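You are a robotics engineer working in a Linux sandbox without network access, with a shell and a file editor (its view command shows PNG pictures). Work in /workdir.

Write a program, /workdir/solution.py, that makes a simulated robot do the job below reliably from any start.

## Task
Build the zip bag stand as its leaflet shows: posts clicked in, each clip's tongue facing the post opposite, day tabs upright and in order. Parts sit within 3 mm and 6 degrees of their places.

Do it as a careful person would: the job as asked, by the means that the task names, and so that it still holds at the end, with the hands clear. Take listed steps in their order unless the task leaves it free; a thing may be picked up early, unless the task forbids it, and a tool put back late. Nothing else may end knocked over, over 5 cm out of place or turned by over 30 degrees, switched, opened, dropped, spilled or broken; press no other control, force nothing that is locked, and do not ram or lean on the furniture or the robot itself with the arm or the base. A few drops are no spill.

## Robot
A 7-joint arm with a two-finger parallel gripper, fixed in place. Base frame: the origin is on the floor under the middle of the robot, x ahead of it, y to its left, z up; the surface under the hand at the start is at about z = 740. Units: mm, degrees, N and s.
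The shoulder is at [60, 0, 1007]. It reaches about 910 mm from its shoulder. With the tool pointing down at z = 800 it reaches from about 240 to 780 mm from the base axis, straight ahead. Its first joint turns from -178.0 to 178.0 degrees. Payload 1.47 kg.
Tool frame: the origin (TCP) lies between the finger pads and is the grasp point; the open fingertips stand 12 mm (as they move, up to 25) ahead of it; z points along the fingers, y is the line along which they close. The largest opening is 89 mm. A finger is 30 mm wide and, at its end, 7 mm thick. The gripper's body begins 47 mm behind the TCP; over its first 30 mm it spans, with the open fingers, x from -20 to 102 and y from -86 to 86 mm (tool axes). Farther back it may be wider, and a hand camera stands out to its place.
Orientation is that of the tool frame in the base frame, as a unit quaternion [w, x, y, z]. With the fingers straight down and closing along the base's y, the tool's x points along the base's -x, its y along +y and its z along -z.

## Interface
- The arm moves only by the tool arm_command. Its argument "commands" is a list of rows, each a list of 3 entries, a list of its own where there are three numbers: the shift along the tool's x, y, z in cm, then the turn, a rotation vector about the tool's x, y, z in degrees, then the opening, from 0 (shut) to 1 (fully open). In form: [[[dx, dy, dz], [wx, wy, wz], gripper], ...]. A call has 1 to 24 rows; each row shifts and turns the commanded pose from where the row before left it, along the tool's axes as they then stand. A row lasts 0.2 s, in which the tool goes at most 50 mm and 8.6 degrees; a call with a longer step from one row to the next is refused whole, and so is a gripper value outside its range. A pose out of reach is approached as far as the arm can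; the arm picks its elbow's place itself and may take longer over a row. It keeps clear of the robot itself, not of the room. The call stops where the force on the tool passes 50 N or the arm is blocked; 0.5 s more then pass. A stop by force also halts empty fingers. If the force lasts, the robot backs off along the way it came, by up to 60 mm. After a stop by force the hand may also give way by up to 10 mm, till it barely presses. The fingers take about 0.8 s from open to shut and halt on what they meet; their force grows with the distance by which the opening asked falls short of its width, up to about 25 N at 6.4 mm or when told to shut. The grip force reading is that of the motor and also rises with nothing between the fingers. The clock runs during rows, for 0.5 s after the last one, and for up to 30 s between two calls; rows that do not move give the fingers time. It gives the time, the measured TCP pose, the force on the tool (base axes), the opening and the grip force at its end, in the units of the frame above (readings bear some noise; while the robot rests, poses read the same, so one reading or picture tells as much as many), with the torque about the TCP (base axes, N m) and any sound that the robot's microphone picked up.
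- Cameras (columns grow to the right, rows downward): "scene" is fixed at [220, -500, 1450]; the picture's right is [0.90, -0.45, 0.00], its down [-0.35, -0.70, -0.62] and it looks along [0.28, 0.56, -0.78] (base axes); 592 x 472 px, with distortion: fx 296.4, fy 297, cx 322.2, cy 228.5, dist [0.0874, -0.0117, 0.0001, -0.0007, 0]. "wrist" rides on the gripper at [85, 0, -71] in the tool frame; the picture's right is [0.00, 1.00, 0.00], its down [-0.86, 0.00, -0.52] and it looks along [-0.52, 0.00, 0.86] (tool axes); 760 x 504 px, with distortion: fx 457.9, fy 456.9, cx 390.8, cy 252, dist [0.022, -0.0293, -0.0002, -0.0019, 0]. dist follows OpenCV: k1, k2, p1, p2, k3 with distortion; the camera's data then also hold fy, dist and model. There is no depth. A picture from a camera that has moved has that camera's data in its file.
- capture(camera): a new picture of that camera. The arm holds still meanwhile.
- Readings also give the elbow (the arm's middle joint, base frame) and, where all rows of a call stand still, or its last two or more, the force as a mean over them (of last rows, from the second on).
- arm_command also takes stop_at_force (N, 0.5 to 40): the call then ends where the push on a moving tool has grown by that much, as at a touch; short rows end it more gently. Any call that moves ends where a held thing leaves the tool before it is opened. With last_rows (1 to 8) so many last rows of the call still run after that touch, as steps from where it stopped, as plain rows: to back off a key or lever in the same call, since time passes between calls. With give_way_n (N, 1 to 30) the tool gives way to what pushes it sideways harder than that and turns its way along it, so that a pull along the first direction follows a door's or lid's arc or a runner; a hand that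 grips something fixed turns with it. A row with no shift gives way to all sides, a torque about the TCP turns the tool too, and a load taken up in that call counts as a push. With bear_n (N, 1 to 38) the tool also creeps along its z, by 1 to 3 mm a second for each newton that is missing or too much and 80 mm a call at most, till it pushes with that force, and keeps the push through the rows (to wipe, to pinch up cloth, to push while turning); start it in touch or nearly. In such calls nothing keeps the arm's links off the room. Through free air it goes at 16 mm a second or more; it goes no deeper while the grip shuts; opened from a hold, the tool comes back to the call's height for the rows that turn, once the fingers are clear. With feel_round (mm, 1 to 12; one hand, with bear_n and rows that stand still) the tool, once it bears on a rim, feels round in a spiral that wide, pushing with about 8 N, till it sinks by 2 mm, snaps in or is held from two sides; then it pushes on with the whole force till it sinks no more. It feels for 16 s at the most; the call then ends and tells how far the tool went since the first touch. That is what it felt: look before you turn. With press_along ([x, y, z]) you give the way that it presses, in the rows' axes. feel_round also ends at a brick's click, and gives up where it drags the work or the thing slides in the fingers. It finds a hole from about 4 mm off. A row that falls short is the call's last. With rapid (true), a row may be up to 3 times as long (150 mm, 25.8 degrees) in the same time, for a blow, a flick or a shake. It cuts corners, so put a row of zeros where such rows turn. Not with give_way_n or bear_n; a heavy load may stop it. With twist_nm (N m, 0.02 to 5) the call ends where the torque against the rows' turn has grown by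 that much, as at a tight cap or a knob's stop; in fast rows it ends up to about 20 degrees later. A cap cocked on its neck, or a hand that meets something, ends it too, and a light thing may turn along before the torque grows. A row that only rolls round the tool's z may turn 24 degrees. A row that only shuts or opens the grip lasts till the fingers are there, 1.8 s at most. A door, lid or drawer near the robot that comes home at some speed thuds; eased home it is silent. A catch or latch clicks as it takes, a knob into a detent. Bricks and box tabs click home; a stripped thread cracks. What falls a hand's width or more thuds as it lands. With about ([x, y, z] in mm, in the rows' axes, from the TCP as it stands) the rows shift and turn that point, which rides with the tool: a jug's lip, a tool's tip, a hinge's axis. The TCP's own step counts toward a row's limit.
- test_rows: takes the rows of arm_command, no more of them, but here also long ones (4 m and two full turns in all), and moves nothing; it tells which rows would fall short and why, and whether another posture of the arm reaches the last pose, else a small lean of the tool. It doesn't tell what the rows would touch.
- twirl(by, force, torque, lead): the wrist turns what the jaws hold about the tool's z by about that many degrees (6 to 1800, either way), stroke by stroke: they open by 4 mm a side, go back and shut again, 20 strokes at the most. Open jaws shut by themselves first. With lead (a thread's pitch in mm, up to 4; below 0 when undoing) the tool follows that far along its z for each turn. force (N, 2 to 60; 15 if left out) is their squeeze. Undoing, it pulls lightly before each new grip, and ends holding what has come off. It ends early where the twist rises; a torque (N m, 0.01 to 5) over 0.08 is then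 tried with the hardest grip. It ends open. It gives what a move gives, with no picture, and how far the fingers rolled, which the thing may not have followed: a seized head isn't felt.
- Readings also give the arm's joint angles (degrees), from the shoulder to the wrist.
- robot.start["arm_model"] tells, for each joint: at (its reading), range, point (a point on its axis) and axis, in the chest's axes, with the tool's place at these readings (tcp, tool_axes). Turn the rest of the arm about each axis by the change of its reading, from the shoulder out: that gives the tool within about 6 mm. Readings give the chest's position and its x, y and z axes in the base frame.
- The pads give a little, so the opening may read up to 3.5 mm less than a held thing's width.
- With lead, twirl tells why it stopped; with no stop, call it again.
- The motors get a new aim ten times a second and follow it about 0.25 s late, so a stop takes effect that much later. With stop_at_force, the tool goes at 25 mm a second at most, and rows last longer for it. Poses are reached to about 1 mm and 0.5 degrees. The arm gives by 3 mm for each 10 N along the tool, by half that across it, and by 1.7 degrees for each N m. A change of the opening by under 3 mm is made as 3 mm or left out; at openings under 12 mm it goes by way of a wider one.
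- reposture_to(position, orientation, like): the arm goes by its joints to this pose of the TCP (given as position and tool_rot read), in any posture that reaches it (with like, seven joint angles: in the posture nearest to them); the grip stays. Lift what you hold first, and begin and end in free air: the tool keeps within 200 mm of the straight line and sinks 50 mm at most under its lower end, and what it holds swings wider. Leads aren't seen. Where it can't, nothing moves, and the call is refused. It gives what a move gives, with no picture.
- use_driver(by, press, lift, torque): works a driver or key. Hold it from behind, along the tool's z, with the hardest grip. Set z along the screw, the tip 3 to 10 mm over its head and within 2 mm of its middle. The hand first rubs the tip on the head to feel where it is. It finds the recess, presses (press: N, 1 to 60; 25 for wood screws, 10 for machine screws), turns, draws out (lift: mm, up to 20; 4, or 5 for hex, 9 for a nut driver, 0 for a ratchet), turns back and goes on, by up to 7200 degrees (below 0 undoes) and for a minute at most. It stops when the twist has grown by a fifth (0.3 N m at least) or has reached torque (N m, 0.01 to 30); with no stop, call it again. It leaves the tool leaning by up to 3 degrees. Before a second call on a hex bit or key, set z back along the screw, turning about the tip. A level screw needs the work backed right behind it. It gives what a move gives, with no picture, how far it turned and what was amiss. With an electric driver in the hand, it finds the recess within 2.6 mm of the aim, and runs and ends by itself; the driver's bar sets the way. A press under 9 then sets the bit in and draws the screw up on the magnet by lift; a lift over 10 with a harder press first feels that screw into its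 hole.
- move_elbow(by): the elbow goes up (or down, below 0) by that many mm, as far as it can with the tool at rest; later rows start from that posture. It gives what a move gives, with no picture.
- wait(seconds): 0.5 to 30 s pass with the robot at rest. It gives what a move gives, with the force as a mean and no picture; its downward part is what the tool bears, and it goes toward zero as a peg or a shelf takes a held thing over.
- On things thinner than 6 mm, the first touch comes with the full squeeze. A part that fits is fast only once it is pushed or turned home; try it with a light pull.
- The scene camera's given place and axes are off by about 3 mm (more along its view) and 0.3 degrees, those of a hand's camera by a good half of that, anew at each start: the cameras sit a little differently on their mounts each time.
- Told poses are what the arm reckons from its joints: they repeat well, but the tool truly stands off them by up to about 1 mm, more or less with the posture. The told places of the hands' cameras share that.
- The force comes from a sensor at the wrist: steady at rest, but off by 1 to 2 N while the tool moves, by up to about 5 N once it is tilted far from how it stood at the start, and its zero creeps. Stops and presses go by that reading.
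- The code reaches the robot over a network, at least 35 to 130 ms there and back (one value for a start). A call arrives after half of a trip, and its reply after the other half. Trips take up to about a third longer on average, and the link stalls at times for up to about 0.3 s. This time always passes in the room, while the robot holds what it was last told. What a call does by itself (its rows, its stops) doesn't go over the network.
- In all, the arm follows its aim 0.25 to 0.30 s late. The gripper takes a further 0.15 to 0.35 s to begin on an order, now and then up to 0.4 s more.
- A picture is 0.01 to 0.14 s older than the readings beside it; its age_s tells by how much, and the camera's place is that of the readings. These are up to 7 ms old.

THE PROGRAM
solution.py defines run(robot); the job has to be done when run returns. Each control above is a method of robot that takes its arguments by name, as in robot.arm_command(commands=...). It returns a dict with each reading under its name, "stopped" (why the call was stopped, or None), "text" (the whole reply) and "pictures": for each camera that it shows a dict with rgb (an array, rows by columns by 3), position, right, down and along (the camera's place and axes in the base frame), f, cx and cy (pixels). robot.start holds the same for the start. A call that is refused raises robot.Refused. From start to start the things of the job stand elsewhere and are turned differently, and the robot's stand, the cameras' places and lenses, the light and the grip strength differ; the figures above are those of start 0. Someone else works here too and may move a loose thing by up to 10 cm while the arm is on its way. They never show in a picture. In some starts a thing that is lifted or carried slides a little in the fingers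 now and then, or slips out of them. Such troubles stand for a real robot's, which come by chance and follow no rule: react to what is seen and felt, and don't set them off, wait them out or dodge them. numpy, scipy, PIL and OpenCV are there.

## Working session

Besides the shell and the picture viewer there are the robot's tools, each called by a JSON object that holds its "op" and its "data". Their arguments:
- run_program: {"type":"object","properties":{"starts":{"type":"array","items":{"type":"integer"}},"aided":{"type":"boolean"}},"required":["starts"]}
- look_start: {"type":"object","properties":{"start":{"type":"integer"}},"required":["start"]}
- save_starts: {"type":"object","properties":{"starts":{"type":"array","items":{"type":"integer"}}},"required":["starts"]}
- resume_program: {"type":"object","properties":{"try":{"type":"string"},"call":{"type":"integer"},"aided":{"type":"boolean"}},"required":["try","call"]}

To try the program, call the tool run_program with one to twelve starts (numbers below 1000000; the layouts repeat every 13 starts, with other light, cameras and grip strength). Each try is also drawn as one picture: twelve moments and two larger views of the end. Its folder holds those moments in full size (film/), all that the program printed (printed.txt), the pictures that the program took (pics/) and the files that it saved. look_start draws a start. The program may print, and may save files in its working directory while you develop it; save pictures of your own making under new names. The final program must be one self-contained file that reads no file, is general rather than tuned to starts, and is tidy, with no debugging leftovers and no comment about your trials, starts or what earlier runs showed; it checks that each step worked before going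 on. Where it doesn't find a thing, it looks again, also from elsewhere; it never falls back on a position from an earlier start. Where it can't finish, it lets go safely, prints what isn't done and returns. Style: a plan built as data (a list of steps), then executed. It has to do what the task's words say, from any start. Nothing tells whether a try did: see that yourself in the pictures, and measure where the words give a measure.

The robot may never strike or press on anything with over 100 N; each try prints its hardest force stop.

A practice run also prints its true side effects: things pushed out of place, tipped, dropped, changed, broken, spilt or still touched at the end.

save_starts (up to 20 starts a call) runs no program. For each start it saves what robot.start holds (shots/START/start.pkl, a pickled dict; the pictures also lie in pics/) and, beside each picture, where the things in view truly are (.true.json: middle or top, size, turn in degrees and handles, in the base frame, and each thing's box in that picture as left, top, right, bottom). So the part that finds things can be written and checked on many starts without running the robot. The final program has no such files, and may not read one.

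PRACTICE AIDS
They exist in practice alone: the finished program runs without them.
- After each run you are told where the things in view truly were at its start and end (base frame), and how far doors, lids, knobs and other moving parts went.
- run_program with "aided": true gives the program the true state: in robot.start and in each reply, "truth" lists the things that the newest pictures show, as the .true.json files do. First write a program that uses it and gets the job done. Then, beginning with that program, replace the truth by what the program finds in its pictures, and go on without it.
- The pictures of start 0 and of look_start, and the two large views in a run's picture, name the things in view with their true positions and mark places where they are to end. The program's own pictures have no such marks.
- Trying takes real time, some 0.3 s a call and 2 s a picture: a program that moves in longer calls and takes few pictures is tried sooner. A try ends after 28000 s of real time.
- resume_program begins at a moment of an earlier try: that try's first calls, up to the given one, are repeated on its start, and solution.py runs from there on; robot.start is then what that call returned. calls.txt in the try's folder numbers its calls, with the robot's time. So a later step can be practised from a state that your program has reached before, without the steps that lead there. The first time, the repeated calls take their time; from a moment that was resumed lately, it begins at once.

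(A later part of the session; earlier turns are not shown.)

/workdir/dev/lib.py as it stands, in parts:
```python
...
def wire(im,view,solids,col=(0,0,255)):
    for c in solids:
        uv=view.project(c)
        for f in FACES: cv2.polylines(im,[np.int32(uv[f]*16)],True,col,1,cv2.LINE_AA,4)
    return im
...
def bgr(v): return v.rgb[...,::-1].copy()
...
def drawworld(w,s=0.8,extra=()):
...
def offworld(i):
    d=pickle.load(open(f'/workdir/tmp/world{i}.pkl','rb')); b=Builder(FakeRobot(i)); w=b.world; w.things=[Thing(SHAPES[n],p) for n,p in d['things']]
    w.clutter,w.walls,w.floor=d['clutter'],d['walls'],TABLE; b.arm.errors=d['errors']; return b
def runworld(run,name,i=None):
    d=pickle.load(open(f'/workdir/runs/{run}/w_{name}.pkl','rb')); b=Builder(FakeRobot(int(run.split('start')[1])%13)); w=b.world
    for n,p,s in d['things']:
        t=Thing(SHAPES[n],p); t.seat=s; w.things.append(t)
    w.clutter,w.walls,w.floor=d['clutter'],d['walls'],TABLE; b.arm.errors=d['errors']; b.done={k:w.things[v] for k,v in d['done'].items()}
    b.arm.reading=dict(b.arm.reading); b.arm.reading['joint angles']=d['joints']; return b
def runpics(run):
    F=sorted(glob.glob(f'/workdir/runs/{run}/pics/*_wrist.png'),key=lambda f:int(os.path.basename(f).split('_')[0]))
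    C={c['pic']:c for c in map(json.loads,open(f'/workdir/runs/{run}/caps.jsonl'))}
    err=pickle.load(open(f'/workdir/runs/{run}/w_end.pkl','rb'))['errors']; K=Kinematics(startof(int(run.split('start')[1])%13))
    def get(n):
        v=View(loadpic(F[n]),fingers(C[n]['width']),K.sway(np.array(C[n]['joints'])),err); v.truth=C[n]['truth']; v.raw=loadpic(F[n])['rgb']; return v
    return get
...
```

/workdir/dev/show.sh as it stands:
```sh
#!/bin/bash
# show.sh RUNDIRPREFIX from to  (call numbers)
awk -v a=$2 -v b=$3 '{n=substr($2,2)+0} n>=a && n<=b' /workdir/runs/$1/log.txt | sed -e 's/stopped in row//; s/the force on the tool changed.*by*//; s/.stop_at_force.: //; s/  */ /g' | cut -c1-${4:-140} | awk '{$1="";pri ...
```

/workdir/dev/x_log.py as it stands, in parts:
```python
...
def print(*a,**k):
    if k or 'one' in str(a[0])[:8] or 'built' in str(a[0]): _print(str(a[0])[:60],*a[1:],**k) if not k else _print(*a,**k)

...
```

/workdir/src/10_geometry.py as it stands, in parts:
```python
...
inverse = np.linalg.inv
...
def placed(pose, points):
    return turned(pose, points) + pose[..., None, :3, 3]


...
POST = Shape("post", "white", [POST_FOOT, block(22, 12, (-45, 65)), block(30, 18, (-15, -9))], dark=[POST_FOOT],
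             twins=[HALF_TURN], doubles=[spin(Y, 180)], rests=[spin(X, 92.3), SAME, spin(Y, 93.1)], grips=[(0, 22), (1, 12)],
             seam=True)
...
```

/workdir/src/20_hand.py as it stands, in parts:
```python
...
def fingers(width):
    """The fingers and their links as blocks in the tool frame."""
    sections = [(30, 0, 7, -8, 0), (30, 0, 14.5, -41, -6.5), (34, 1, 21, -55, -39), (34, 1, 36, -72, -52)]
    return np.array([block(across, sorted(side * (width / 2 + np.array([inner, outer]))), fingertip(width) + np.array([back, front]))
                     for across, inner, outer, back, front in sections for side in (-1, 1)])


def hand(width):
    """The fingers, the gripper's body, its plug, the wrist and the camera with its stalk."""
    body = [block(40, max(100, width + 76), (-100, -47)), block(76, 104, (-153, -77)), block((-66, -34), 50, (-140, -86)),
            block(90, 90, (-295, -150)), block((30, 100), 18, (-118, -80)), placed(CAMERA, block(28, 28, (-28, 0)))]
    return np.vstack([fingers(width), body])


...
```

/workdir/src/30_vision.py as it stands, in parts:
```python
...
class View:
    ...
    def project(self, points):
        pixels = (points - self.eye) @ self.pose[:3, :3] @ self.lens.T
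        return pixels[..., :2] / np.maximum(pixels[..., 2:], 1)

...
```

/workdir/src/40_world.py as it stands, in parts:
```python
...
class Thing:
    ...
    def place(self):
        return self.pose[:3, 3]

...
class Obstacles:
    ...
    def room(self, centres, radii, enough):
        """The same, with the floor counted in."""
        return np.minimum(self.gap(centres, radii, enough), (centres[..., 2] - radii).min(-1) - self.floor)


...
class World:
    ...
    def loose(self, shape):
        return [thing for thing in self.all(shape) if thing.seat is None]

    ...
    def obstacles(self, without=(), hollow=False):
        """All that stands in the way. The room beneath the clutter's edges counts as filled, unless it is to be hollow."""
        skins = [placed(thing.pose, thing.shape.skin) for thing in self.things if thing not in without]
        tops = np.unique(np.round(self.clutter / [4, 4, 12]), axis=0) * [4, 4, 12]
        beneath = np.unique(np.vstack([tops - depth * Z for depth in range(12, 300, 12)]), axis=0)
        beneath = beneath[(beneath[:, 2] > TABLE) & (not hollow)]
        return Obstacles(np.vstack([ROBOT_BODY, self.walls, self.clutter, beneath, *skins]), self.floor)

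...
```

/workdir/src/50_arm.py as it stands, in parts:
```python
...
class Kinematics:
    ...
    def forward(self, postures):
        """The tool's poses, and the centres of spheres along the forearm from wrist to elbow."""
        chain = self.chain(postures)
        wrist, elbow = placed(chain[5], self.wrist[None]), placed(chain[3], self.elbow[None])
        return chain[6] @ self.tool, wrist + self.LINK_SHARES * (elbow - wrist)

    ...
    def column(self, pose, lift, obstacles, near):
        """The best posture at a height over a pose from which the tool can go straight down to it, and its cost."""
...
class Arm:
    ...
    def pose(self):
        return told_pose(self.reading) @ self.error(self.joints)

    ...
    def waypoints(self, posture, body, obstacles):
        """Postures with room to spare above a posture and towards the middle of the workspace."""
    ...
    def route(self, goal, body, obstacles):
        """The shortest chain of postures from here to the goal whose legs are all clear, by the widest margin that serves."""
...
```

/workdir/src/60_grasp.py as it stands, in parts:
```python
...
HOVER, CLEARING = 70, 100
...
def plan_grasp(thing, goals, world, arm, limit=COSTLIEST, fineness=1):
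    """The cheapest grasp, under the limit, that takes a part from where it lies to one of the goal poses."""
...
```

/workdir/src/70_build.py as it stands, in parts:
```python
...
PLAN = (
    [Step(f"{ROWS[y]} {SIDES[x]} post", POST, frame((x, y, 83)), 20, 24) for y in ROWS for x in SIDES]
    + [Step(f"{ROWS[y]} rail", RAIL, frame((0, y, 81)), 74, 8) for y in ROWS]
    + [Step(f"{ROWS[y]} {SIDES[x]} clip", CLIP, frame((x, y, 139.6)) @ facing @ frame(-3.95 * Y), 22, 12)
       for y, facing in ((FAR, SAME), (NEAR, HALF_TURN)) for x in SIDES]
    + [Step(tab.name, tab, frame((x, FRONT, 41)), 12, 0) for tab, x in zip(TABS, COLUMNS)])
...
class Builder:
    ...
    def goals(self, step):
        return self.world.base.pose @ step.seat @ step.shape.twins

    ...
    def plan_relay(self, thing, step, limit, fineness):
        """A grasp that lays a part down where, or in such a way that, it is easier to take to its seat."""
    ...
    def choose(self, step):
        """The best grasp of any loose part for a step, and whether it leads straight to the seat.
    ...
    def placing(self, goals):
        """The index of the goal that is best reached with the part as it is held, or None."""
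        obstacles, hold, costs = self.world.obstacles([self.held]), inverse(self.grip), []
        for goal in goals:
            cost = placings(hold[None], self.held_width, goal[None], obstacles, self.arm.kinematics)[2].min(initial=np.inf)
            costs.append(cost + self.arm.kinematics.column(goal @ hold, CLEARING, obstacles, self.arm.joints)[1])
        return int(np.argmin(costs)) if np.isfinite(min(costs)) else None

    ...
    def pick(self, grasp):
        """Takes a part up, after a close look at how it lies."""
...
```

View /workdir/tmp/a.png

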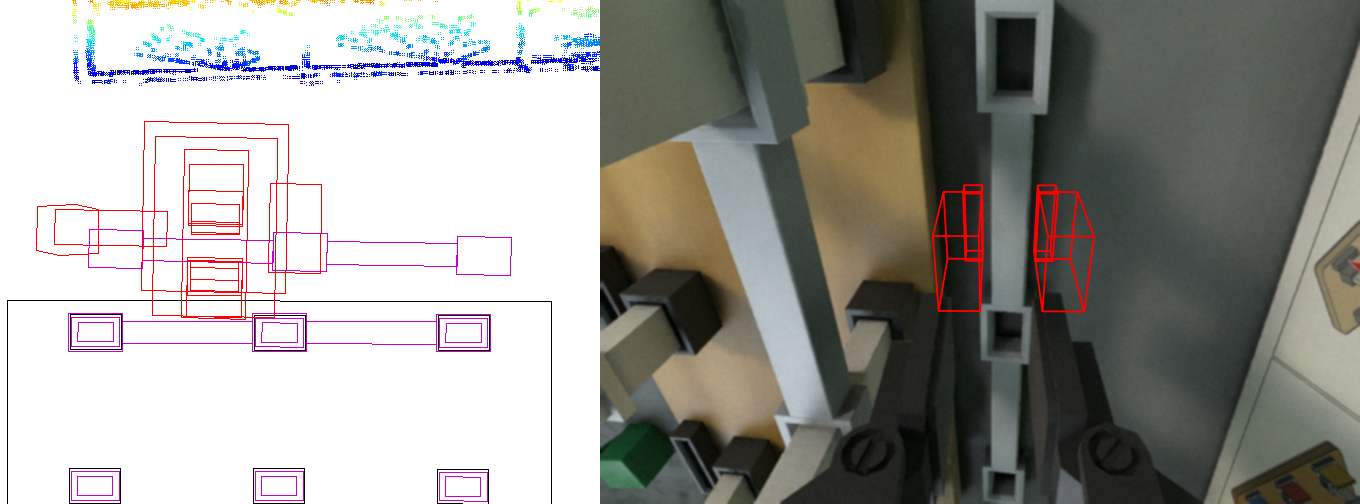

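```bash
cd /workdir; grep -E "choose ->|met something|STOP" runs/021_start17/log.txt | awk '{n=substr($2,2)+0} n>=343' | cut -c1-130 | sed 's/  */ /g' | grep -v SETB; dev/show.sh 021_start32 372 392 200; dev/show.sh 021_start67 150 162 200
```

```text
 684.8 c343 choose -> direct at [ 703. -163. 748.] cost 5.4 tilt 7/0 open 22/14
 697.6 c350 glide -> short [ 0.5 0.5 -11.4] F[ 0. -0.1 1. ] w21.1 {'stop_at_force': 4} STOP stopped in row 21: the forc
 739.5 c383 choose -> direct at [ 704. -163. 748.] cost 6.8 tilt 7/0 open 22/14
 756.2 c390 glide -> short [ 0.6 0.7 -12. ] F[ 0.5 -0.2 1. ] w21.6 {'stop_at_force': 4} STOP stopped in row 21: the forc
 796.9 c422 choose -> direct at [ 704. -163. 747.] cost 8.2 tilt 8/0 open 22/14
 820.0 c429 glide -> short [-0.8 0.8 -8.9] F[ 0.6 -0.1 0.5] w22.0 {'stop_at_force': 4} STOP stopped in row 22: the force o
 858.5 c461 choose -> direct at [ 703. -163. 747.] cost 10.0 tilt 7/0 open 22/14
 886.2 c468 glide -> short [ 0.9 1.2 -13.5] F[ 0.8 -0.2 0.8] w21.6 {'stop_at_force': 4} STOP stopped in row 20: the forc
 926.8 c500 choose -> direct at [ 704. -163. 747.] cost 9.7 tilt 7/0 open 22/14
 946.6 c507 glide -> short [ 0.1 0.7 -10.8] F[0.7 0.5 0.9] w22.0 {'stop_at_force': 4} STOP stopped in row 21: the force o
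 986.6 c538 choose -> direct at [ 703. -163. 747.] cost 11.9 tilt 7/0 open 22/14
1009.4 c545 glide -> short [ -1.2 0.4 -11.1] F[0.3 0.2 0. ] w22.0 {'stop_at_force': 4} STOP stopped in row 20: the force o
1048.3 c576 choose -> direct at [ 704. -163. 747.] cost 14.8 tilt 7/0 open 22/14
1069.9 c583 glide -> short [ -0.1 0.9 -11.9] F[-0.4 0. 0.7] w22.0 {'stop_at_force': 4} STOP stopped in row 21: the forc
1109.0 c614 choose -> direct at [ 703. -163. 748.] cost 15.0 tilt 21/20 open 22/14
1135.4 c621 glide -> short [ -1.2 -0. -11. ] F[ 1.1 -0.4 0.9] w22.0 {'stop_at_force': 4} STOP stopped in row 21: the forc
1175.4 c653 choose -> direct at [ 704. -163. 748.] cost 17.1 tilt 7/0 open 22/14
1199.7 c660 glide -> short [-0.7 0.7 -9.3] F[ 0.2 -0.1 0.5] w22.0 {'stop_at_force': 4} STOP stopped in row 21: the force o
1239.1 c691 choose -> direct at [ 703. -163. 747.] cost 17.7 tilt 7/0 open 22/14
1259.7 c698 glide -> short [ -0.1 1.1 -10.9] F[ 0.2 -0.1 0.6] w22.0 {'stop_at_force': 4} STOP stopped in row 20: the forc
1300.9 c729 choose -> direct at [ 704. -163. 747.] cost 16.6 tilt 22/20 open 22/14
1331.5 c736 glide -> short [ 0.1 0.3 -12.1] F[ 1. -0.3 0.6] w22.0 {'stop_at_force': 4} STOP stopped in row 20: the forc
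1374.3 c768 choose -> direct at [ 704. -163. 747.] cost 21.2 tilt 6/0 open 22/14
1411.3 c775 glide -> short [ 1.2 0.7 -14.3] F[-0.2 0.2 0.7] w22.0 {'stop_at_force': 4} STOP stopped in row 20: the forc
 c372 grip -> 32.0: 31.9 F[ 0.2 0.4 -0.1]
 c373 glide -> short [ 0.8 -0.2 0.8] F[0.1 0.1 0. ] w31.9 {8}
 c375 glide -> short [ 0.6 0.7 -1.6] F[0. 0.4 0. ] w31.9 {8}
 c375 is_seated -> front middle post True sup 0.81 d[0.66, 0.18, -0.24] r[-0.1, 0.7, -0.1]
 c375 do ======== front right post cpu 135 rss 349
 c375 choose -> RELAY at [900. 119. 748.] cost 8.5 tilt 42/43 open 68/22
 c375 pick
 c376 grip -> 68.0: 67.9 F[ 0.1 0.3 -0.3]
 c379 glide -> short [ 0. -0.1 0.2] F[1. 0.1 0.5] w67.9 {5}
 c380 recognise -> pic 98 post sup 0.74 d[-0.04, -0.35, -0.0] r[0.0, 0.0, 0.1]
 c382 glide -> short [ 0.6 0.6 -0.8] F[ 0.8 -0.3 0.2] w67.9 {4}
 c383 glide -> short [ 1.2 0.7 -0.9] F[ 1. -0.2 0.2] w67.9 {4}
 c384 grip -> 0.0: 0.0 F[ 1. -0.4 0. ]
 c385 grip -> 68.0: 67.9 F[1. 0. 0.3]
 c385 !! pick SETBACK the fingers did not close squarely on the post
 c385 recover
 c387 glide -> short [ 1.3 0.4 -1.5] F[0.8 0.1 0. ] w67.9 {12}
 c387 rescan [[735.0, -46.0], [1065.0, 284.0]]
 c388 grip -> 0.0: 0.0 F[ 0.7 -0.1 0.1]
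 c150 find_stray -> pic 58 at [ 431. -117. 748.] 12 views doubted post | post [ 431.1 -116.8 748.7] t92 y-130 truth [431.0, -117.0, 749.0] t92 y-130.0 lacking []
 c150 rescan -> {}
 c150 do ======== back middle post cpu 80 rss 353
 c150 choose -> direct at [ 431. -117. 749.] cost 5.5 tilt 62/30 open 36/22
 c150 pick
 c151 grip -> 36.0: 35.8 F[-0.1 0.1 0.2]
 c154 recognise -> pic 59 post sup 0.79 d[0.08, 0.32, -0.01] r[0.0, 0.0, 0.2]
 c156 glide -> short [-1.2 0.5 2.2] F[-0.2 0.2 0. ] w35.8 {4}
 c157 glide -> short [-1.3 0.5 1.2] F[-0.2 0. 0.1] w35.8 {4}
 c158 grip -> 0.0: 22.1 F[-0.4 -0.2 1.8]
 c158 lift
 c159 glide -> short [-1. -0.6 1.7] F[-0.2 0.1 -0.4] w22.1 {10}
 c160 measure_grip -> pic 60 sup 0.91 d[-1.2, -0.04, 0.67] r[0.0, -0.0, -0.0]
 c160 seat
 c160 line_up
 c160 !! line_up SETBACK there is no clear way
 c160 recover
 c162 glide -> short [-1. -0.3 0.2] F[-0.2 0.3 -0.6] w22.1 {12}
 c162 do ======== back middle post cpu 82 rss 353
 c162 seat
 c162 line_up
 c162 !! line_up SETBACK there is no clear way
 c162 recover
```

```bash
cd /workdir; grep -h "choose ->" runs/*_start6/log.txt runs/*_start32/log.txt runs/*_start19/log.txt 2>/dev/null | grep -E "at \[ ?(8[5-9]|9)" | sed 's/  */ /g'; cd dev; cat > t44.py <<'E'
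from lib import *
run='021_start32'
b=runworld(run,'front_right_post'); w=b.world
g,d=b.choose(PLAN[5]); print(g.pick.round(2),g.opening,g.cost)
t=g.thing
im=drawworld(w,1.6,[(placed(g.pick,hand(g.opening)),(0,0,255))]); u=int((650-t.place[1])*1.6); v=int((1100-t.place[0])*1.6); im=im[v-252:v+252,u-300:u+300]
get=runpics(run); vw=get(98)
p=wire(bgr(vw),vw,placed(g.pick,fingers(g.opening)[:4]))
v2=get(107)
f=cv2.resize(cv2.imread(sorted(glob.glob(f'../runs/{run}/film/*'))[-1]),(600,504))
cv2.imwrite('../tmp/a.png',np.vstack([np.hstack([im,p]),np.hstack([f,bgr(v2)])]))
E
python3 t44.py; tail -5 ../runs/021_start32/printed.txt
```

```text
 758.6 c375 choose -> RELAY at [900. 119. 748.] cost 8.5 tilt 42/43 open 68/22
Not done: front right post, back rail, front rail, back leftTraceback (most recent call last):
  File "/workdir/dev/t44.py", line 4, in <module>
    g,d=b.choose(PLAN[5]); print(g.pick.round(2),g.opening,g.cost)
        ~~~~~~~~^^^^^^^^^
  File "/workdir/src/70_build.py", line 221, in choose
    raise Setback(f"no {step.shape.name} can be taken", WORKSPACE)
lib.Setback: no post can be taken
```

View /workdir/tmp/a.png

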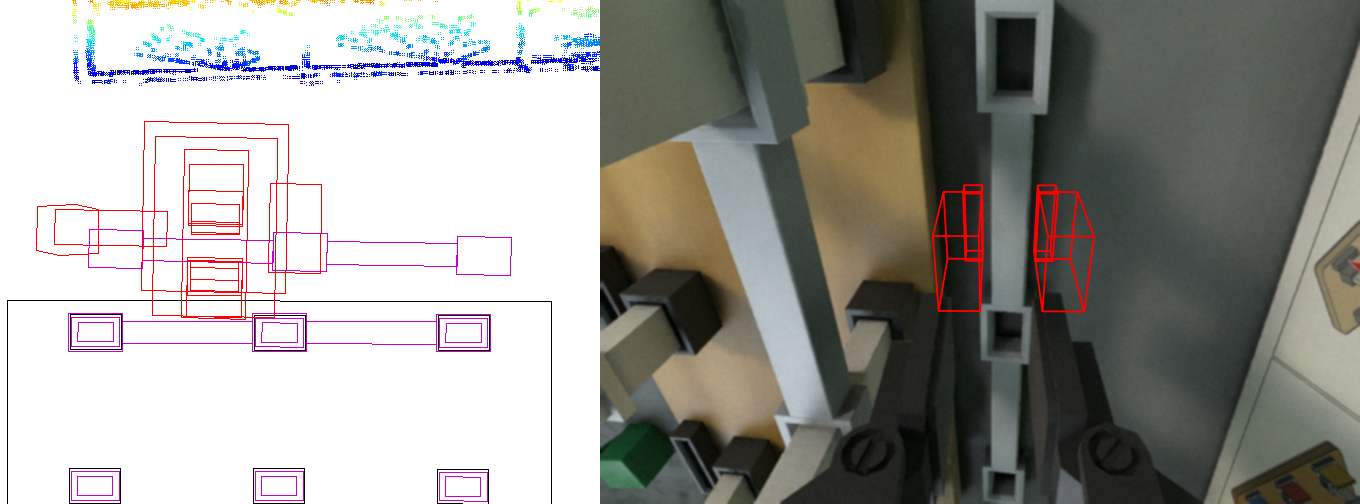

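```bash
cd /workdir/dev; cat > t44.py <<'E'
from lib import *
run='021_start32'
b=runworld(run,'front_middle_post'); w=b.world
t=max(w.loose(POST),key=lambda t:t.place[0]); print(t.pose.round(2))
g=b.plan_relay(t,PLAN[5],40,1); print(g.pick.round(2),g.opening,g.cost)
im=drawworld(w,1.6,[(placed(g.pick,hand(g.opening)),(0,0,255))]); u=int((650-t.place[1])*1.6); v=int((1100-t.place[0])*1.6); im=im[v-252:v+252,u-300:u+300]
get=runpics(run); vw=get(98)
p=wire(bgr(vw),vw,placed(g.pick,fingers(g.opening)[:4]))
v2=get(107)
f=cv2.resize(cv2.imread(sorted(glob.glob(f'../runs/{run}/film/*'))[-1]),(600,504))
cv2.imwrite('../tmp/a.png',np.vstack([np.hstack([im,p]),np.hstack([f,bgr(v2)])]))
E
python3 t44.py; grep -h "choose ->" ../runs/*_start6/log.txt ../runs/*_start32/log.txt | sed 's/  */ /g' | awk '{ if ($0 ~ /at \[ ?(8|9)/) print}'
```

```text
[[ -0.95   0.01   0.31 899.82]
 [  0.31   0.04   0.95 119.18]
 [ -0.01   1.    -0.04 748.39]
 [  0.     0.     0.     1.  ]]
[[  0.64   0.5    0.59 899.62]
 [  0.37  -0.87   0.33 131.97]
 [  0.68   0.01  -0.74 770.17]
 [  0.     0.     0.     1.  ]] 68.01846564606251 8.507801701051047
 758.6 c375 choose -> RELAY at [900. 119. 748.] cost 8.5 tilt 42/43 open 68/22
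```

View /workdir/tmp/a.png

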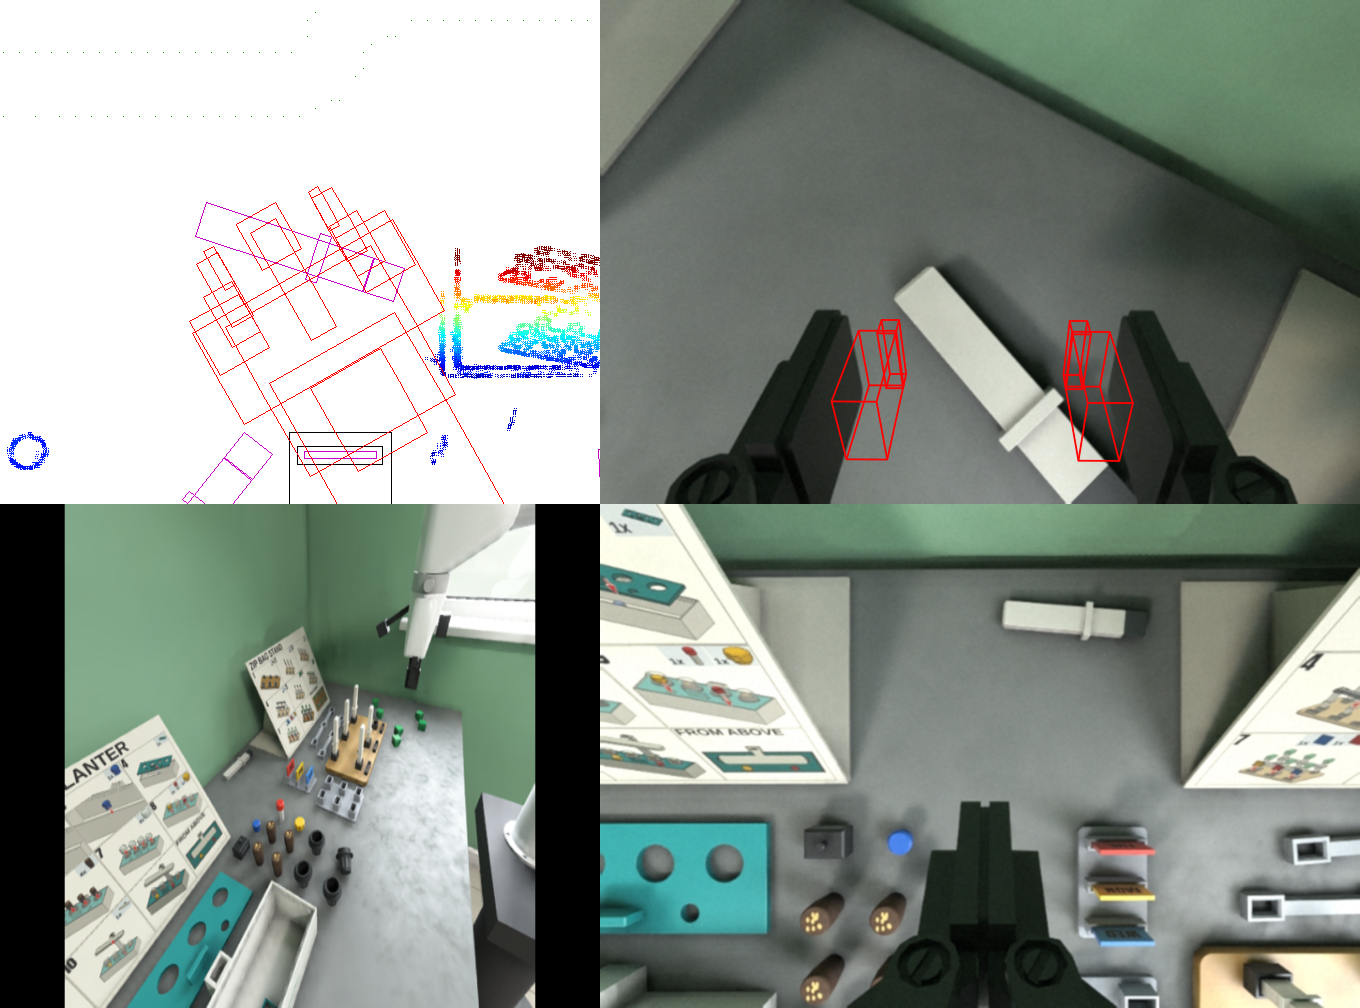

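```bash
cd /workdir/dev; python3 - <<'E'
from lib import *
for i in range(13):
    b=offworld(i); w=b.world
    print(i,[(t.shape.name,t.place[:2].round().astype(int).tolist()) for t in w.things if t.shape.grips and np.hypot(*t.place[:2])>800])
run='021_start32'
for n in ('back_left_post','back_middle_post','front_left_post','front_middle_post'):
    w=runworld(run,n).world; print(n,[t.place.round().astype(int).tolist() for t in w.loose(POST)])
last=None
for c in map(json.loads,open(f'../runs/{run}/caps.jsonl')):
    for x in c['truth'] or []:
        if 'pot' in x['name'] and x['tilt']>20 and last!=x['centre']: print(c['pic'],x['name'],x['centre'],x['tilt']); last=x['centre']
        if 'post' in x['name'] and x['centre'][0]>780 and c['pic']<99: print('  ',c['pic'],x['centre'])
E
cat ../runs/021_start32/printed.txt | tail; ls ../shots/6/pics ../shots/32 2>&1 | head
```

```text
0 [('clip', [753, -401])]
1 [('post', [830, 282]), ('clip', [750, -287])]
2 [('rail', [775, -249]), ('post', [842, 32]), ('clip', [609, -580])]
3 [('rail', [787, -281]), ('post', [829, -36]), ('clip', [661, -479])]
4 [('post', [817, 176]), ('post', [883, 50]), ('clip', [734, -399])]
5 [('rail', [776, -250]), ('clip', [713, -423]), ('clip', [621, -539]), ('clip', [772, -460])]
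6 [('rail', [775, -199]), ('post', [901, 119])]
7 []
8 []
9 [('clip', [776, -386]), ('clip', [694, -471])]
10 [('post', [815, 209]), ('post', [835, 102]), ('clip', [731, -473])]
11 [('post', [866, 218]), ('post', [789, 148]), ('clip', [749, -339])]
12 [('MON tab', [785, 186]), ('TUE tab', [821, 199])]
back_left_post [[900, 119, 748], [747, 19, 749], [729, 186, 749], [497, 146, 749], [539, 211, 749], [466, -70, 749]]
back_middle_post [[900, 119, 748], [747, 19, 749], [729, 186, 749], [497, 146, 749], [539, 211, 749]]
front_left_post [[900, 119, 748], [729, 186, 749], [539, 211, 749]]
front_middle_post [[900, 119, 748], [729, 186, 749]]
   1 [899.0, 120.0, 749.0]
   2 [899.0, 120.0, 749.0]
   3 [899.0, 120.0, 749.0]
   4 [899.0, 120.0, 749.0]
   5 [899.0, 120.0, 749.0]
   6 [899.0, 120.0, 749.0]
   7 [899.0, 120.0, 749.0]
   8 [899.0, 120.0, 749.0]
   9 [899.0, 120.0, 749.0]
   10 [899.0, 120.0, 749.0]
   11 [899.0, 120.0, 749.0]
   12 [899.0, 120.0, 749.0]
   13 [899.0, 120.0, 749.0]
   14 [899.0, 120.0, 749.0]
   15 [899.0, 120.0, 749.0]
   16 [899.0, 120.0, 749.0]
   17 [899.0, 120.0, 749.0]
   18 [899.0, 120.0, 749.0]
   19 [899.0, 120.0, 749.0]
   20 [899.0, 120.0, 749.0]
   21 [899.0, 120.0, 749.0]
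   22 [899.0, 120.0, 749.0]
   23 [899.0, 120.0, 749.0]
   24 [899.0, 120.0, 749.0]
   25 [899.0, 120.0, 749.0]
   26 [899.0, 120.0, 749.0]
   27 [899.0, 120.0, 749.0]
   28 [899.0, 120.0, 749.0]
   29 [899.0, 120.0, 749.0]
   30 [899.0, 120.0, 749.0]
   31 [899.0, 120.0, 749.0]
   32 [899.0, 120.0, 749.0]
   33 [899.0, 120.0, 749.0]
   34 [899.0, 120.0, 749.0]
   35 [899.0, 120.0, 749.0]
   36 [899.0, 120.0, 749.0]
   37 [899.0, 120.0, 749.0]
   38 [899.0, 120.0, 749.0]
   39 [899.0, 120.0, 749.0]
   40 [899.0, 120.0, 749.0]
   41 [899.0, 120.0, 749.0]
   42 [899.0, 120.0, 749.0]
   43 [899.0, 120.0, 749.0]
   44 [899.0, 120.0, 749.0]
   45 [899.0, 120.0, 749.0]
   46 [899.0, 120.0, 749.0]
   47 [899.0, 120.0, 749.0]
   48 [899.0, 120.0, 749.0]
   49 [899.0, 120.0, 749.0]
   50 [899.0, 120.0, 749.0]
   51 [899.0, 120.0, 749.0]
   52 [899.0, 120.0, 749.0]
   53 [899.0, 120.0, 749.0]
   54 [899.0, 120.0, 749.0]
   55 [899.0, 120.0, 749.0]
   56 [899.0, 120.0, 749.0]
   57 [899.0, 120.0, 749.0]
   58 [899.0, 120.0, 749.0]
   59 [899.0, 120.0, 749.0]
   60 [899.0, 120.0, 749.0]
   61 [899.0, 120.0, 749.0]
   62 [899.0, 120.0, 749.0]
   63 [899.0, 120.0, 749.0]
   64 [899.0, 120.0, 749.0]
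   65 [899.0, 120.0, 749.0]
   66 [899.0, 120.0, 749.0]
   67 [899.0, 120.0, 749.0]
   68 [899.0, 120.0, 749.0]
   69 [899.0, 120.0, 749.0]
   70 [899.0, 120.0, 749.0]
   71 [899.0, 120.0, 749.0]
   72 [899.0, 120.0, 749.0]
   73 [899.0, 120.0, 749.0]
   74 [899.0, 120.0, 749.0]
   75 [899.0, 120.0, 749.0]
   76 [899.0, 120.0, 749.0]
   77 [899.0, 120.0, 749.0]
   78 [899.0, 120.0, 749.0]
   79 [899.0, 120.0, 749.0]
   80 [899.0, 120.0, 749.0]
   81 [899.0, 120.0, 749.0]
   82 [899.0, 120.0, 749.0]
   83 [899.0, 120.0, 749.0]
   84 [899.0, 120.0, 749.0]
   85 [899.0, 120.0, 749.0]
   86 [899.0, 120.0, 749.0]
   87 [899.0, 120.0, 749.0]
   88 [899.0, 120.0, 749.0]
   89 [899.0, 120.0, 749.0]
   90 [899.0, 120.0, 749.0]
   91 [899.0, 120.0, 749.0]
   92 [899.0, 120.0, 749.0]
   93 [899.0, 120.0, 749.0]
   94 [899.0, 120.0, 749.0]
   95 [899.0, 120.0, 749.0]
   96 [899.0, 120.0, 749.0]
   97 [899.0, 120.0, 749.0]
   98 [899.0, 120.0, 749.0]
Not done: front right post, back rail, front rail, back left
ls: cannot access '../shots/32': No such file or directory
../shots/6/pics:
000_scene.json
000_scene.png
000_scene.true.json
000_wrist.json
000_wrist.png
000_wrist.true.json
```

```bash
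cd /workdir; ls -d runs/*start6 runs/*start19 runs/*start4 runs/*start17 runs/*start11 2>/dev/null; for r in runs/01[5-9]*_start* runs/02*_start*; do [ -f $r/log.txt ] && grep -h "choose ->" $r/log.txt | sed 's/  */ /g' | awk -v r=$(basename $r) '{ for(i=1;i<=NF;i++) {if($i=="cost") c=$(i+1); if($i=="open") o=$(i+1)}; split(o,a,"/"); if (a[1]-a[2]>18 || c>9) print r,$0}'; done | cut -c1-130 | grep -v start17
```

```text
runs/005_start11
runs/005_start4
runs/005_start6
runs/009_start4
runs/017_start11
runs/017_start6
runs/021_start17
017_start6  773.3 c446 choose -> direct at [ 752. -155. 747.] cost 10.4 tilt 19/10 open 31/14
020_start15  413.6 c240 choose -> direct at [842. 31. 749.] cost 7.0 tilt 32/60 open 76/22
020_start31 1758.1 c974 choose -> direct at [ 697. -420. 755.] cost 13.8 tilt 29/25 open 36/27
020_start31 1824.0 c1005 choose -> direct at [ 696. -419. 754.] cost 16.8 tilt 33/30 open 36/27
020_start31 1897.6 c1037 choose -> RELAY at [ 696. -418. 754.] cost 15.9 tilt 70/20 open 43/27
021_start20  522.6 c251 choose -> direct at [381. 220. 748.] cost 6.8 tilt 62/30 open 60/22
021_start20  857.3 c421 choose -> direct at [380. 61. 748.] cost 5.7 tilt 62/30 open 46/22
021_start26  933.2 c484 choose -> direct at [ 614. -150. 765.] cost 10.9 tilt 30/30 open 31/24
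021_start32  758.6 c375 choose -> RELAY at [900. 119. 748.] cost 8.5 tilt 42/43 open 68/22
021_start34  302.3 c203 choose -> direct at [330. -1. 749.] cost 5.6 tilt 62/30 open 46/22
021_start34  696.3 c406 choose -> direct at [381. 38. 748.] cost 6.5 tilt 62/30 open 60/22
```

```bash
cd /workdir; grep -h "choose ->" runs/017_start6/log.txt runs/017_start11/log.txt | sed 's/  */ /g' | head -14;  grep -h "choose ->" runs/017_start11/log.txt | sed 's/  */ /g' | head -10; cd dev; cat > t45.py <<'E'
from lib import *
run='021_start67'
b=runworld(run,'end'); w=b.world; arm=b.arm
print(arm.joints, arm.kinematics.forward(arm.joints)[0].round(2))
get=runpics(run); C=list(map(json.loads,open(f'/workdir/runs/{run}/caps.jsonl'))); print(C[-1]['pic'],C[-1]['joints'])
E
python3 t45.py; tail -32 ../runs/021_start67/log.txt | cut -c1-150 | sed 's/  */ /g'
```

```text
 110.3 c86 choose -> direct at [393. 86. 748.] cost 5.9 tilt 33/60 open 36/22
 185.7 c107 choose -> direct at [748. 19. 750.] cost 4.9 tilt 32/60 open 36/22
 240.2 c134 choose -> direct at [ 458. -232. 754.] cost 0.3 tilt 15/15 open 43/29
 296.8 c167 choose -> direct at [736. 94. 770.] cost 1.4 tilt 1/0 open 59/45
 341.7 c199 choose -> RELAY at [498. 146. 749.] cost 0.2 tilt 12/13 open 36/22
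 397.0 c224 choose -> direct at [598. -54. 754.] cost 3.9 tilt 15/15 open 43/29
 447.5 c256 choose -> direct at [ 716. -158. 747.] cost 0.1 tilt 1/0 open 28/14
 496.9 c291 choose -> direct at [774. 95. 770.] cost 2.7 tilt 1/0 open 59/45
 551.6 c324 choose -> direct at [599. -53. 754.] cost 3.8 tilt 15/15 open 43/29
 614.7 c360 choose -> direct at [388. 22. 749.] cost 5.6 tilt 32/60 open 36/22
 665.5 c387 choose -> direct at [698. 94. 770.] cost 1.0 tilt 0/0 open 59/45
 721.8 c420 choose -> direct at [ 460. -295. 753.] cost 0.3 tilt 15/15 open 43/29
 773.3 c446 choose -> direct at [ 752. -155. 747.] cost 10.4 tilt 19/10 open 31/14
 825.8 c470 choose -> direct at [400. 22. 749.] cost 4.8 tilt 32/60 open 36/22
 113.6 c88 choose -> direct at [789. 148. 805.] cost 2.1 tilt 30/30 open 36/22
 186.9 c110 choose -> direct at [386. -88. 748.] cost 2.2 tilt 47/45 open 36/22
 240.2 c134 choose -> direct at [548. 255. 749.] cost 3.1 tilt 32/60 open 36/22
 307.2 c174 choose -> direct at [ 466. -158. 752.] cost -0.1 tilt 15/15 open 43/29
 362.6 c202 choose -> direct at [701. 127. 770.] cost 1.0 tilt 0/0 open 59/45
 371.7 c205 choose -> direct at [548. 255. 749.] cost 2.8 tilt 62/30 open 36/22
 409.3 c234 choose -> direct at [ 462. -272. 753.] cost 0.4 tilt 15/15 open 43/29
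 483.2 c276 choose -> direct at [ 713. -135. 747.] cost 0.4 tilt 1/0 open 28/14
 527.8 c307 choose -> direct at [739. 132. 769.] cost 1.3 tilt 0/0 open 59/45
 572.3 c337 choose -> direct at [ 488. -335. 754.] cost 0.3 tilt 15/15 open 43/29
[ 37.1 -25.2 -30.2 124.  -12.6  78.5  11.9] [[   1.      0.     -0.    429.71]
 [   0.     -1.     -0.     -0.05]
 [  -0.      0.     -1.   1049.84]
 [   0.      0.      0.      1.  ]]
61 [-64.2, 24.4, 29.0, 136.9, 39.8, 69.2, -154.5]
 320.3 c174 do ======== back middle post cpu 86 rss 353
 320.3 c174 seat 
 320.3 c174 line_up 
 320.3 c174 !! line_up SETBACK there is no clear way
 320.3 c174 recover 
 322.8 c176 glide -> short [-0.9 0.1 0.5] F[ 0. 0.3 -0.3] w22.1 {'stop_at_force': 12} 
 322.8 c176 do ======== back middle post cpu 86 rss 353
 322.8 c176 seat 
 322.8 c176 line_up 
 322.8 c176 !! line_up SETBACK there is no clear way
 322.8 c176 recover 
 325.2 c178 glide -> short [-1. -0.1 0.2] F[-0.2 0.4 -0.6] w22.1 {'stop_at_force': 12} 
 325.2 c178 do ======== back middle post cpu 87 rss 353
 325.2 c178 seat 
 325.2 c178 line_up 
 325.2 c178 !! line_up SETBACK there is no clear way
 325.2 c178 recover 
 327.7 c180 glide -> short [-1.1 -0.3 0.5] F[-0.2 0.5 -0.5] w22.1 {'stop_at_force': 12} 
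 327.7 c180 do ======== back middle post cpu 87 rss 353
 327.7 c180 seat 
 327.7 c180 line_up 
 327.7 c180 !! line_up SETBACK there is no clear way
 327.7 c180 withdraw 
 327.7 c180 lay_down 
 344.5 c186 glide -> short [-0. 0.4 2.2] F[-0.2 0.3 0. ] w22.1 {'stop_at_force': 4} 
 347.1 c187 glide -> short [-0.1 0.1 -0.5] F[-0.1 0.2 0.8] w22.1 {'stop_at_force': 2} STOP stopped in row 10: the force on the tool changed b
 347.1 c187 release 
 348.4 c188 grip -> 32.0: 32.0 F[-0.1 0.1 0.5]
 350.4 c189 glide -> short [ 0.3 0.2 -0.1] F[-0.1 0. 0.3] w32.0 {'stop_at_force': 8} 
 354.2 c191 glide -> short [-0.6 1.6 0.3] F[-0.1 0. 0. ] w32.0 {'stop_at_force': 8} 
 354.2 c191 recognise -> pic 61 post sup 0.84 d[-0.48, -1.35, -0.32] r[-0.1, 0.0, 0.1]
 358.4 c192 END cpu 89 rss 353
```

```bash
cd /workdir/dev; cat > t45.py <<'E'
from lib import *
run='021_start67'
b=runworld(run,'back_middle_post'); w=b.world; arm=b.arm; K=arm.kinematics
C={c['pic']:c for c in map(json.loads,open(f'/workdir/runs/{run}/caps.jsonl'))}
arm.reading['joint angles']=np.array(C[58]['joints'])
t=min(w.loose(POST),key=lambda t:np.linalg.norm(t.place[:2]-[431,-117]))
g=plan_grasp(t,b.goals(PLAN[1]),w,arm); print(g.cost)
b.held,b.grip,b.held_width=t,inverse(g.hold),22; arm.opening=0
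q=arm.joints; q=np.array(C[60]['joints']); arm.reading['joint angles']=q; print(q,K.forward(q)[0].round(2))
ob=w.obstacles([t]); put=b.goals(PLAN[1])[b.placing(b.goals(PLAN[1]))]@g.hold; print(put.round(2))
goal=K.column(put,CLEARING,ob,q)[0]; print(goal)
body=b.body
print('room',arm.room(np.linspace(q,goal,11),body,ob), K.forward(np.linspace(q,goal,11))[0][:,:3,3].round())
for near in (q,goal,(q+goal)/2): print(np.array(list(arm.waypoints(near,body,ob))).round())
try: print(arm.route(goal,body,ob))
except NoWay as e: print(e)
pickle.dump((q,goal,body),open('../tmp/noway.pkl','wb'))
E
python3 t45.py
```

```text
5.488513233524882
[ 102.6   53.1  -85.8  158.8 -156.8   12.8 -130.1] [[   0.35   -0.64    0.69  414.22]
 [  -0.3    -0.77   -0.56 -101.88]
 [   0.89   -0.01   -0.46  834.82]
 [   0.      0.      0.      1.  ]]
[[  -0.87    0.      0.5   634.19]
 [   0.      1.     -0.   -249.67]
 [  -0.5    -0.     -0.87  844.62]
 [   0.      0.      0.      1.  ]]
[-41.28  16.06  16.66 111.83  18.59  26.73 139.  ]
room [  30.     13.1   -47.11  -95.39 -121.41 -125.98 -107.13  -70.93  -24.46   10.2    30.  ] [[ 414. -102.  835.]
 [ 418. -110.  788.]
 [ 424. -112.  747.]
 [ 435. -110.  716.]
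 [ 453. -108.  698.]
 [ 480. -109.  697.]
 [ 513. -118.  712.]
 [ 549. -136.  744.]
 [ 585. -165.  795.]
 [ 615. -205.  862.]
 [ 634. -250.  945.]]
[]
[[-41.  12.  15. 107.  17.  35. 142.]
 [-38.   9.  12.  99.  16.  46. 145.]
 [-42.   6.  20. 124.  23.  25. 139.]
 [-36.   4.  13. 119.  21.  32. 141.]
 [-37. -10.  19. 136.  27.  26. 141.]
 [-38. -10.  16. 122.  21.  41. 146.]
 [-35.  -2.   9.  97.  15.  58. 150.]]
[[ 31. -11. -21. 142. -51.  59. -22.]
 [ 47.  -8. -10. 142. -39.  69.  -6.]]
there is no clear way
```

```bash
cd /workdir/dev; python3 - <<'E'
from lib import *
run='021_start32'
F=sorted(glob.glob(f'../runs/{run}/film/*'))
ims=[]
for f in F[:9]:
    im=cv2.imread(f); h,w=im.shape[:2]; c=im[int(h*.5):int(h*.9),int(w*.3):int(w*.75)]; c=cv2.resize(c,(440,300),interpolation=cv2.INTER_CUBIC); cv2.putText(c,os.path.basename(f),(5,20),0,0.6,(0,0,255),2); ims.append(c)
cv2.imwrite('../tmp/a.png',np.vstack([np.hstack(ims[k:k+3]) for k in (0,3,6)]))
E
grep -E "=====|choose|SETB|INJ" ../runs/021_start32/log.txt | sed 's/  */ /g' | cut -c1-110 | head -32
```

```text
 103.2 c88 do ======== back left post cpu 38 rss 349
 103.2 c88 choose -> RELAY at [392. 86. 748.] cost -0.4 tilt 12/13 open 36/22
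 169.2 c105 choose -> direct at [ 380. -119. 749.] cost 3.6 tilt 62/30 open 36/22
 197.6 c117 INJECT drop post [523. -61. 894.]
 200.3 c119 !! do SETBACK the post slipped out
 261.9 c160 do ======== back left post cpu 71 rss 349
 261.9 c160 choose -> direct at [466. -70. 749.] cost 3.2 tilt 62/30 open 36/22
 309.6 c182 do ======== back middle post cpu 74 rss 349
 309.6 c182 choose -> direct at [747. 19. 749.] cost 6.7 tilt 17/75 open 36/22
 363.1 c207 do ======== back right post cpu 77 rss 349
 363.1 c207 choose -> RELAY at [497. 146. 749.] cost 0.1 tilt 2/2 open 36/22
 409.8 c225 choose -> direct at [380. -21. 748.] cost 6.6 tilt 17/75 open 36/22
 462.8 c253 do ======== front left post cpu 87 rss 349
 462.8 c253 choose -> RELAY at [539. 211. 749.] cost 0.5 tilt 13/13 open 36/22
 518.2 c274 choose -> RELAY at [379. -0. 749.] cost 0.4 tilt 13/13 open 36/22
 570.2 c291 choose -> RELAY at [379. 159. 749.] cost 0.4 tilt 13/13 open 36/22
 614.7 c308 choose -> direct at [380. 1. 749.] cost 2.7 tilt 62/30 open 36/22
 670.2 c333 do ======== front middle post cpu 129 rss 349
 670.2 c333 choose -> RELAY at [729. 186. 749.] cost 1.3 tilt 17/17 open 36/22
 717.6 c354 choose -> direct at [380. -2. 748.] cost 2.1 tilt 62/30 open 36/22
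 758.6 c375 do ======== front right post cpu 135 rss 349
 758.6 c375 choose -> RELAY at [900. 119. 748.] cost 8.5 tilt 42/43 open 68/22
 786.3 c385 !! pick SETBACK the fingers did not close squarely on the post
 809.0 c406 do ======== front right post cpu 146 rss 437
 809.0 c406 !! choose SETBACK no post can be taken
 920.4 c492 do ======== front right post cpu 190 rss 473
 920.4 c492 !! choose SETBACK no post can be taken
1051.7 c595 do ======== front right post cpu 223 rss 504
1051.7 c595 !! choose SETBACK no post can be taken
1176.3 c692 do ======== front right post cpu 258 rss 514
1176.3 c692 !! choose SETBACK no post can be taken
```

View /workdir/tmp/a.png

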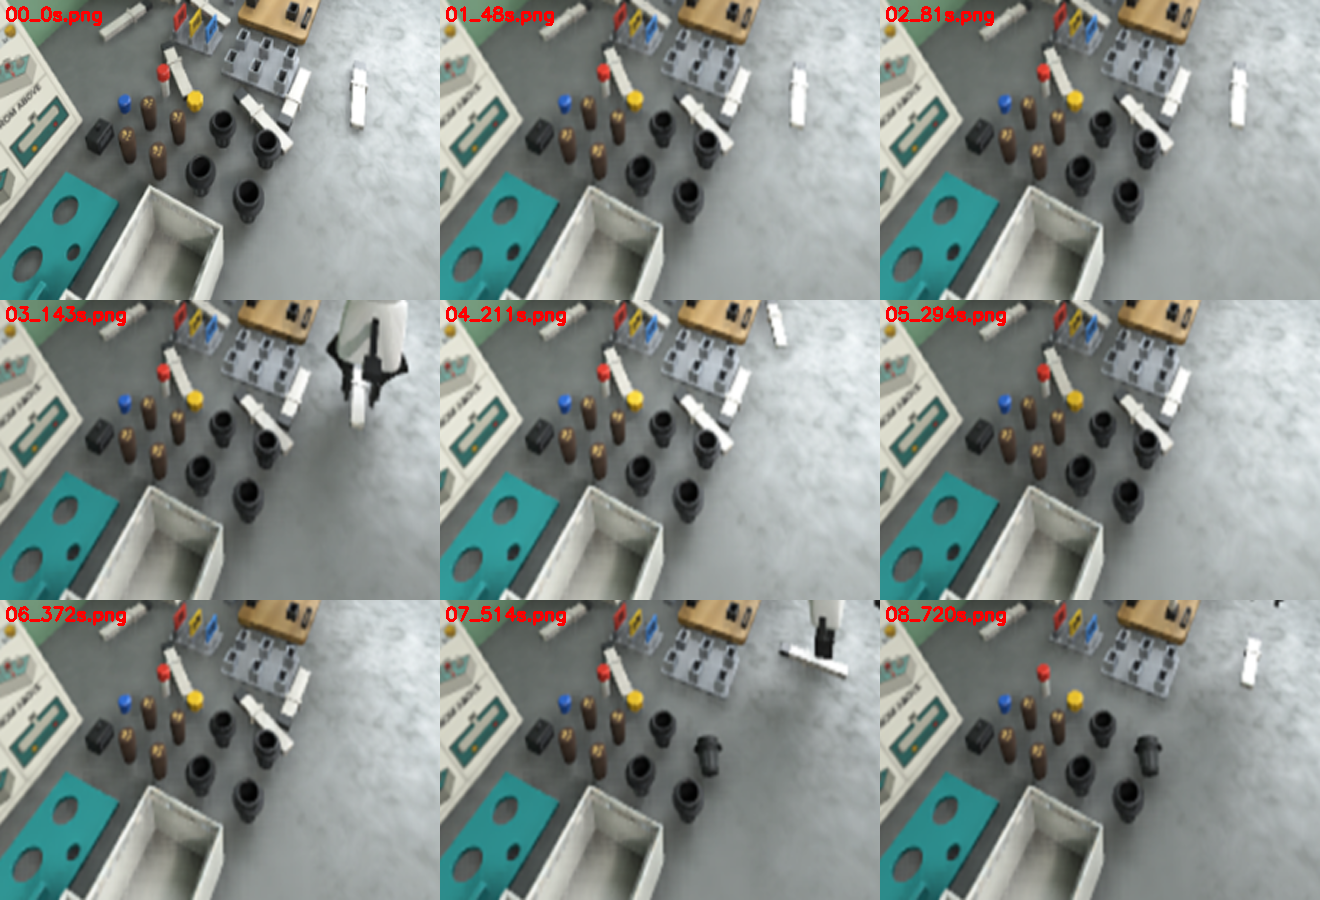

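```bash
cd /workdir/dev; ./show.sh 021_start32 253 266 150; cat > t46.py <<'E'
from lib import *
run='021_start32'
b=runworld(run,'front_left_post'); w=b.world
t=min(w.loose(POST),key=lambda t:np.linalg.norm(t.place[:2]-[539,211]))
g=b.plan_relay(t,PLAN[3],40,1); print(g.pick.round(2),g.opening,g.cost)
s=4
im=drawworld(w,s,[(placed(g.pick,fingers(g.opening)),(0,0,255))]); u=int((650-t.place[1])*s); v=int((1100-t.place[0])*s); im=im[v-252:v+252,u-380:u+380]
get=runpics(run); n=int(sys.argv[1]); vw=get(n)
p=wire(bgr(vw),vw,placed(g.pick,fingers(g.opening)[:4]))
c=w.clutter[np.linalg.norm(w.clutter[:,:2]-t.place[:2],axis=1)<130]
for uv in vw.project(c): cv2.circle(p,tuple(np.int32(uv)),1,(0,255,0),-1)
cv2.imwrite('../tmp/a.png',np.vstack([np.hstack([im,p]),np.hstack([bgr(get(n+1)),bgr(get(n+2))])]))
E
python3 t46.py $(./show.sh 021_start32 253 266 150 | grep -m1 -o "pic [0-9]*" | cut -c5-)
```

```text
 c253 glide -> short [-0.3 -0.6 0.4] F[0.3 0.4 0.1] w31.9 {8}
 c253 is_seated -> back right post True sup 0.79 d[0.56, 0.07, -0.93] r[-0.0, -0.8, 0.2]
 c253 do ======== front left post cpu 87 rss 349
 c253 choose -> RELAY at [539. 211. 749.] cost 0.5 tilt 13/13 open 36/22
 c253 pick
 c254 grip -> 36.0: 36.0 F[0.3 0.7 0.2]
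 c257 recognise -> pic 78 post sup 0.72 d[0.03, 0.51, -0.05] r[0.0, 0.0, 0.1]
 c259 glide -> short [-0. -0.3 -1.2] F[-0.2 -0.6 0.3] w36.0 {4}
 c260 glide -> short [-0.1 0.1 -0.9] F[-0.2 -0.2 0.3] w36.0 {4}
 c261 grip -> 0.0: 22.0 F[-0.1 -0.3 0.2]
 c261 lift
 c262 glide -> short [ 0.4 0.1 -0.8] F[-0.4 -0.1 -0.3] w22.0 {4}
 c263 glide -> short [ 0.1 -0.3 -1.4] F[-0.3 -0.5 -0.1] w22.0 {6}
 c264 glide -> short [-0.7 -0.4 -2.3] F[-0.3 -0.1 0. ] w22.0 {10}
 c265 measure_grip -> pic 79 sup 0.34 d[-2.75, 0.2, 2.73] r[-0.0, 1.8, 0.0]
 c265 lay_down
[[ -0.89   0.42  -0.2  527.81]
 [  0.41   0.91   0.09 216.11]
 [  0.22  -0.    -0.98 769.77]
 [  0.     0.     0.     1.  ]] 36.0 0.5442884404376703
```

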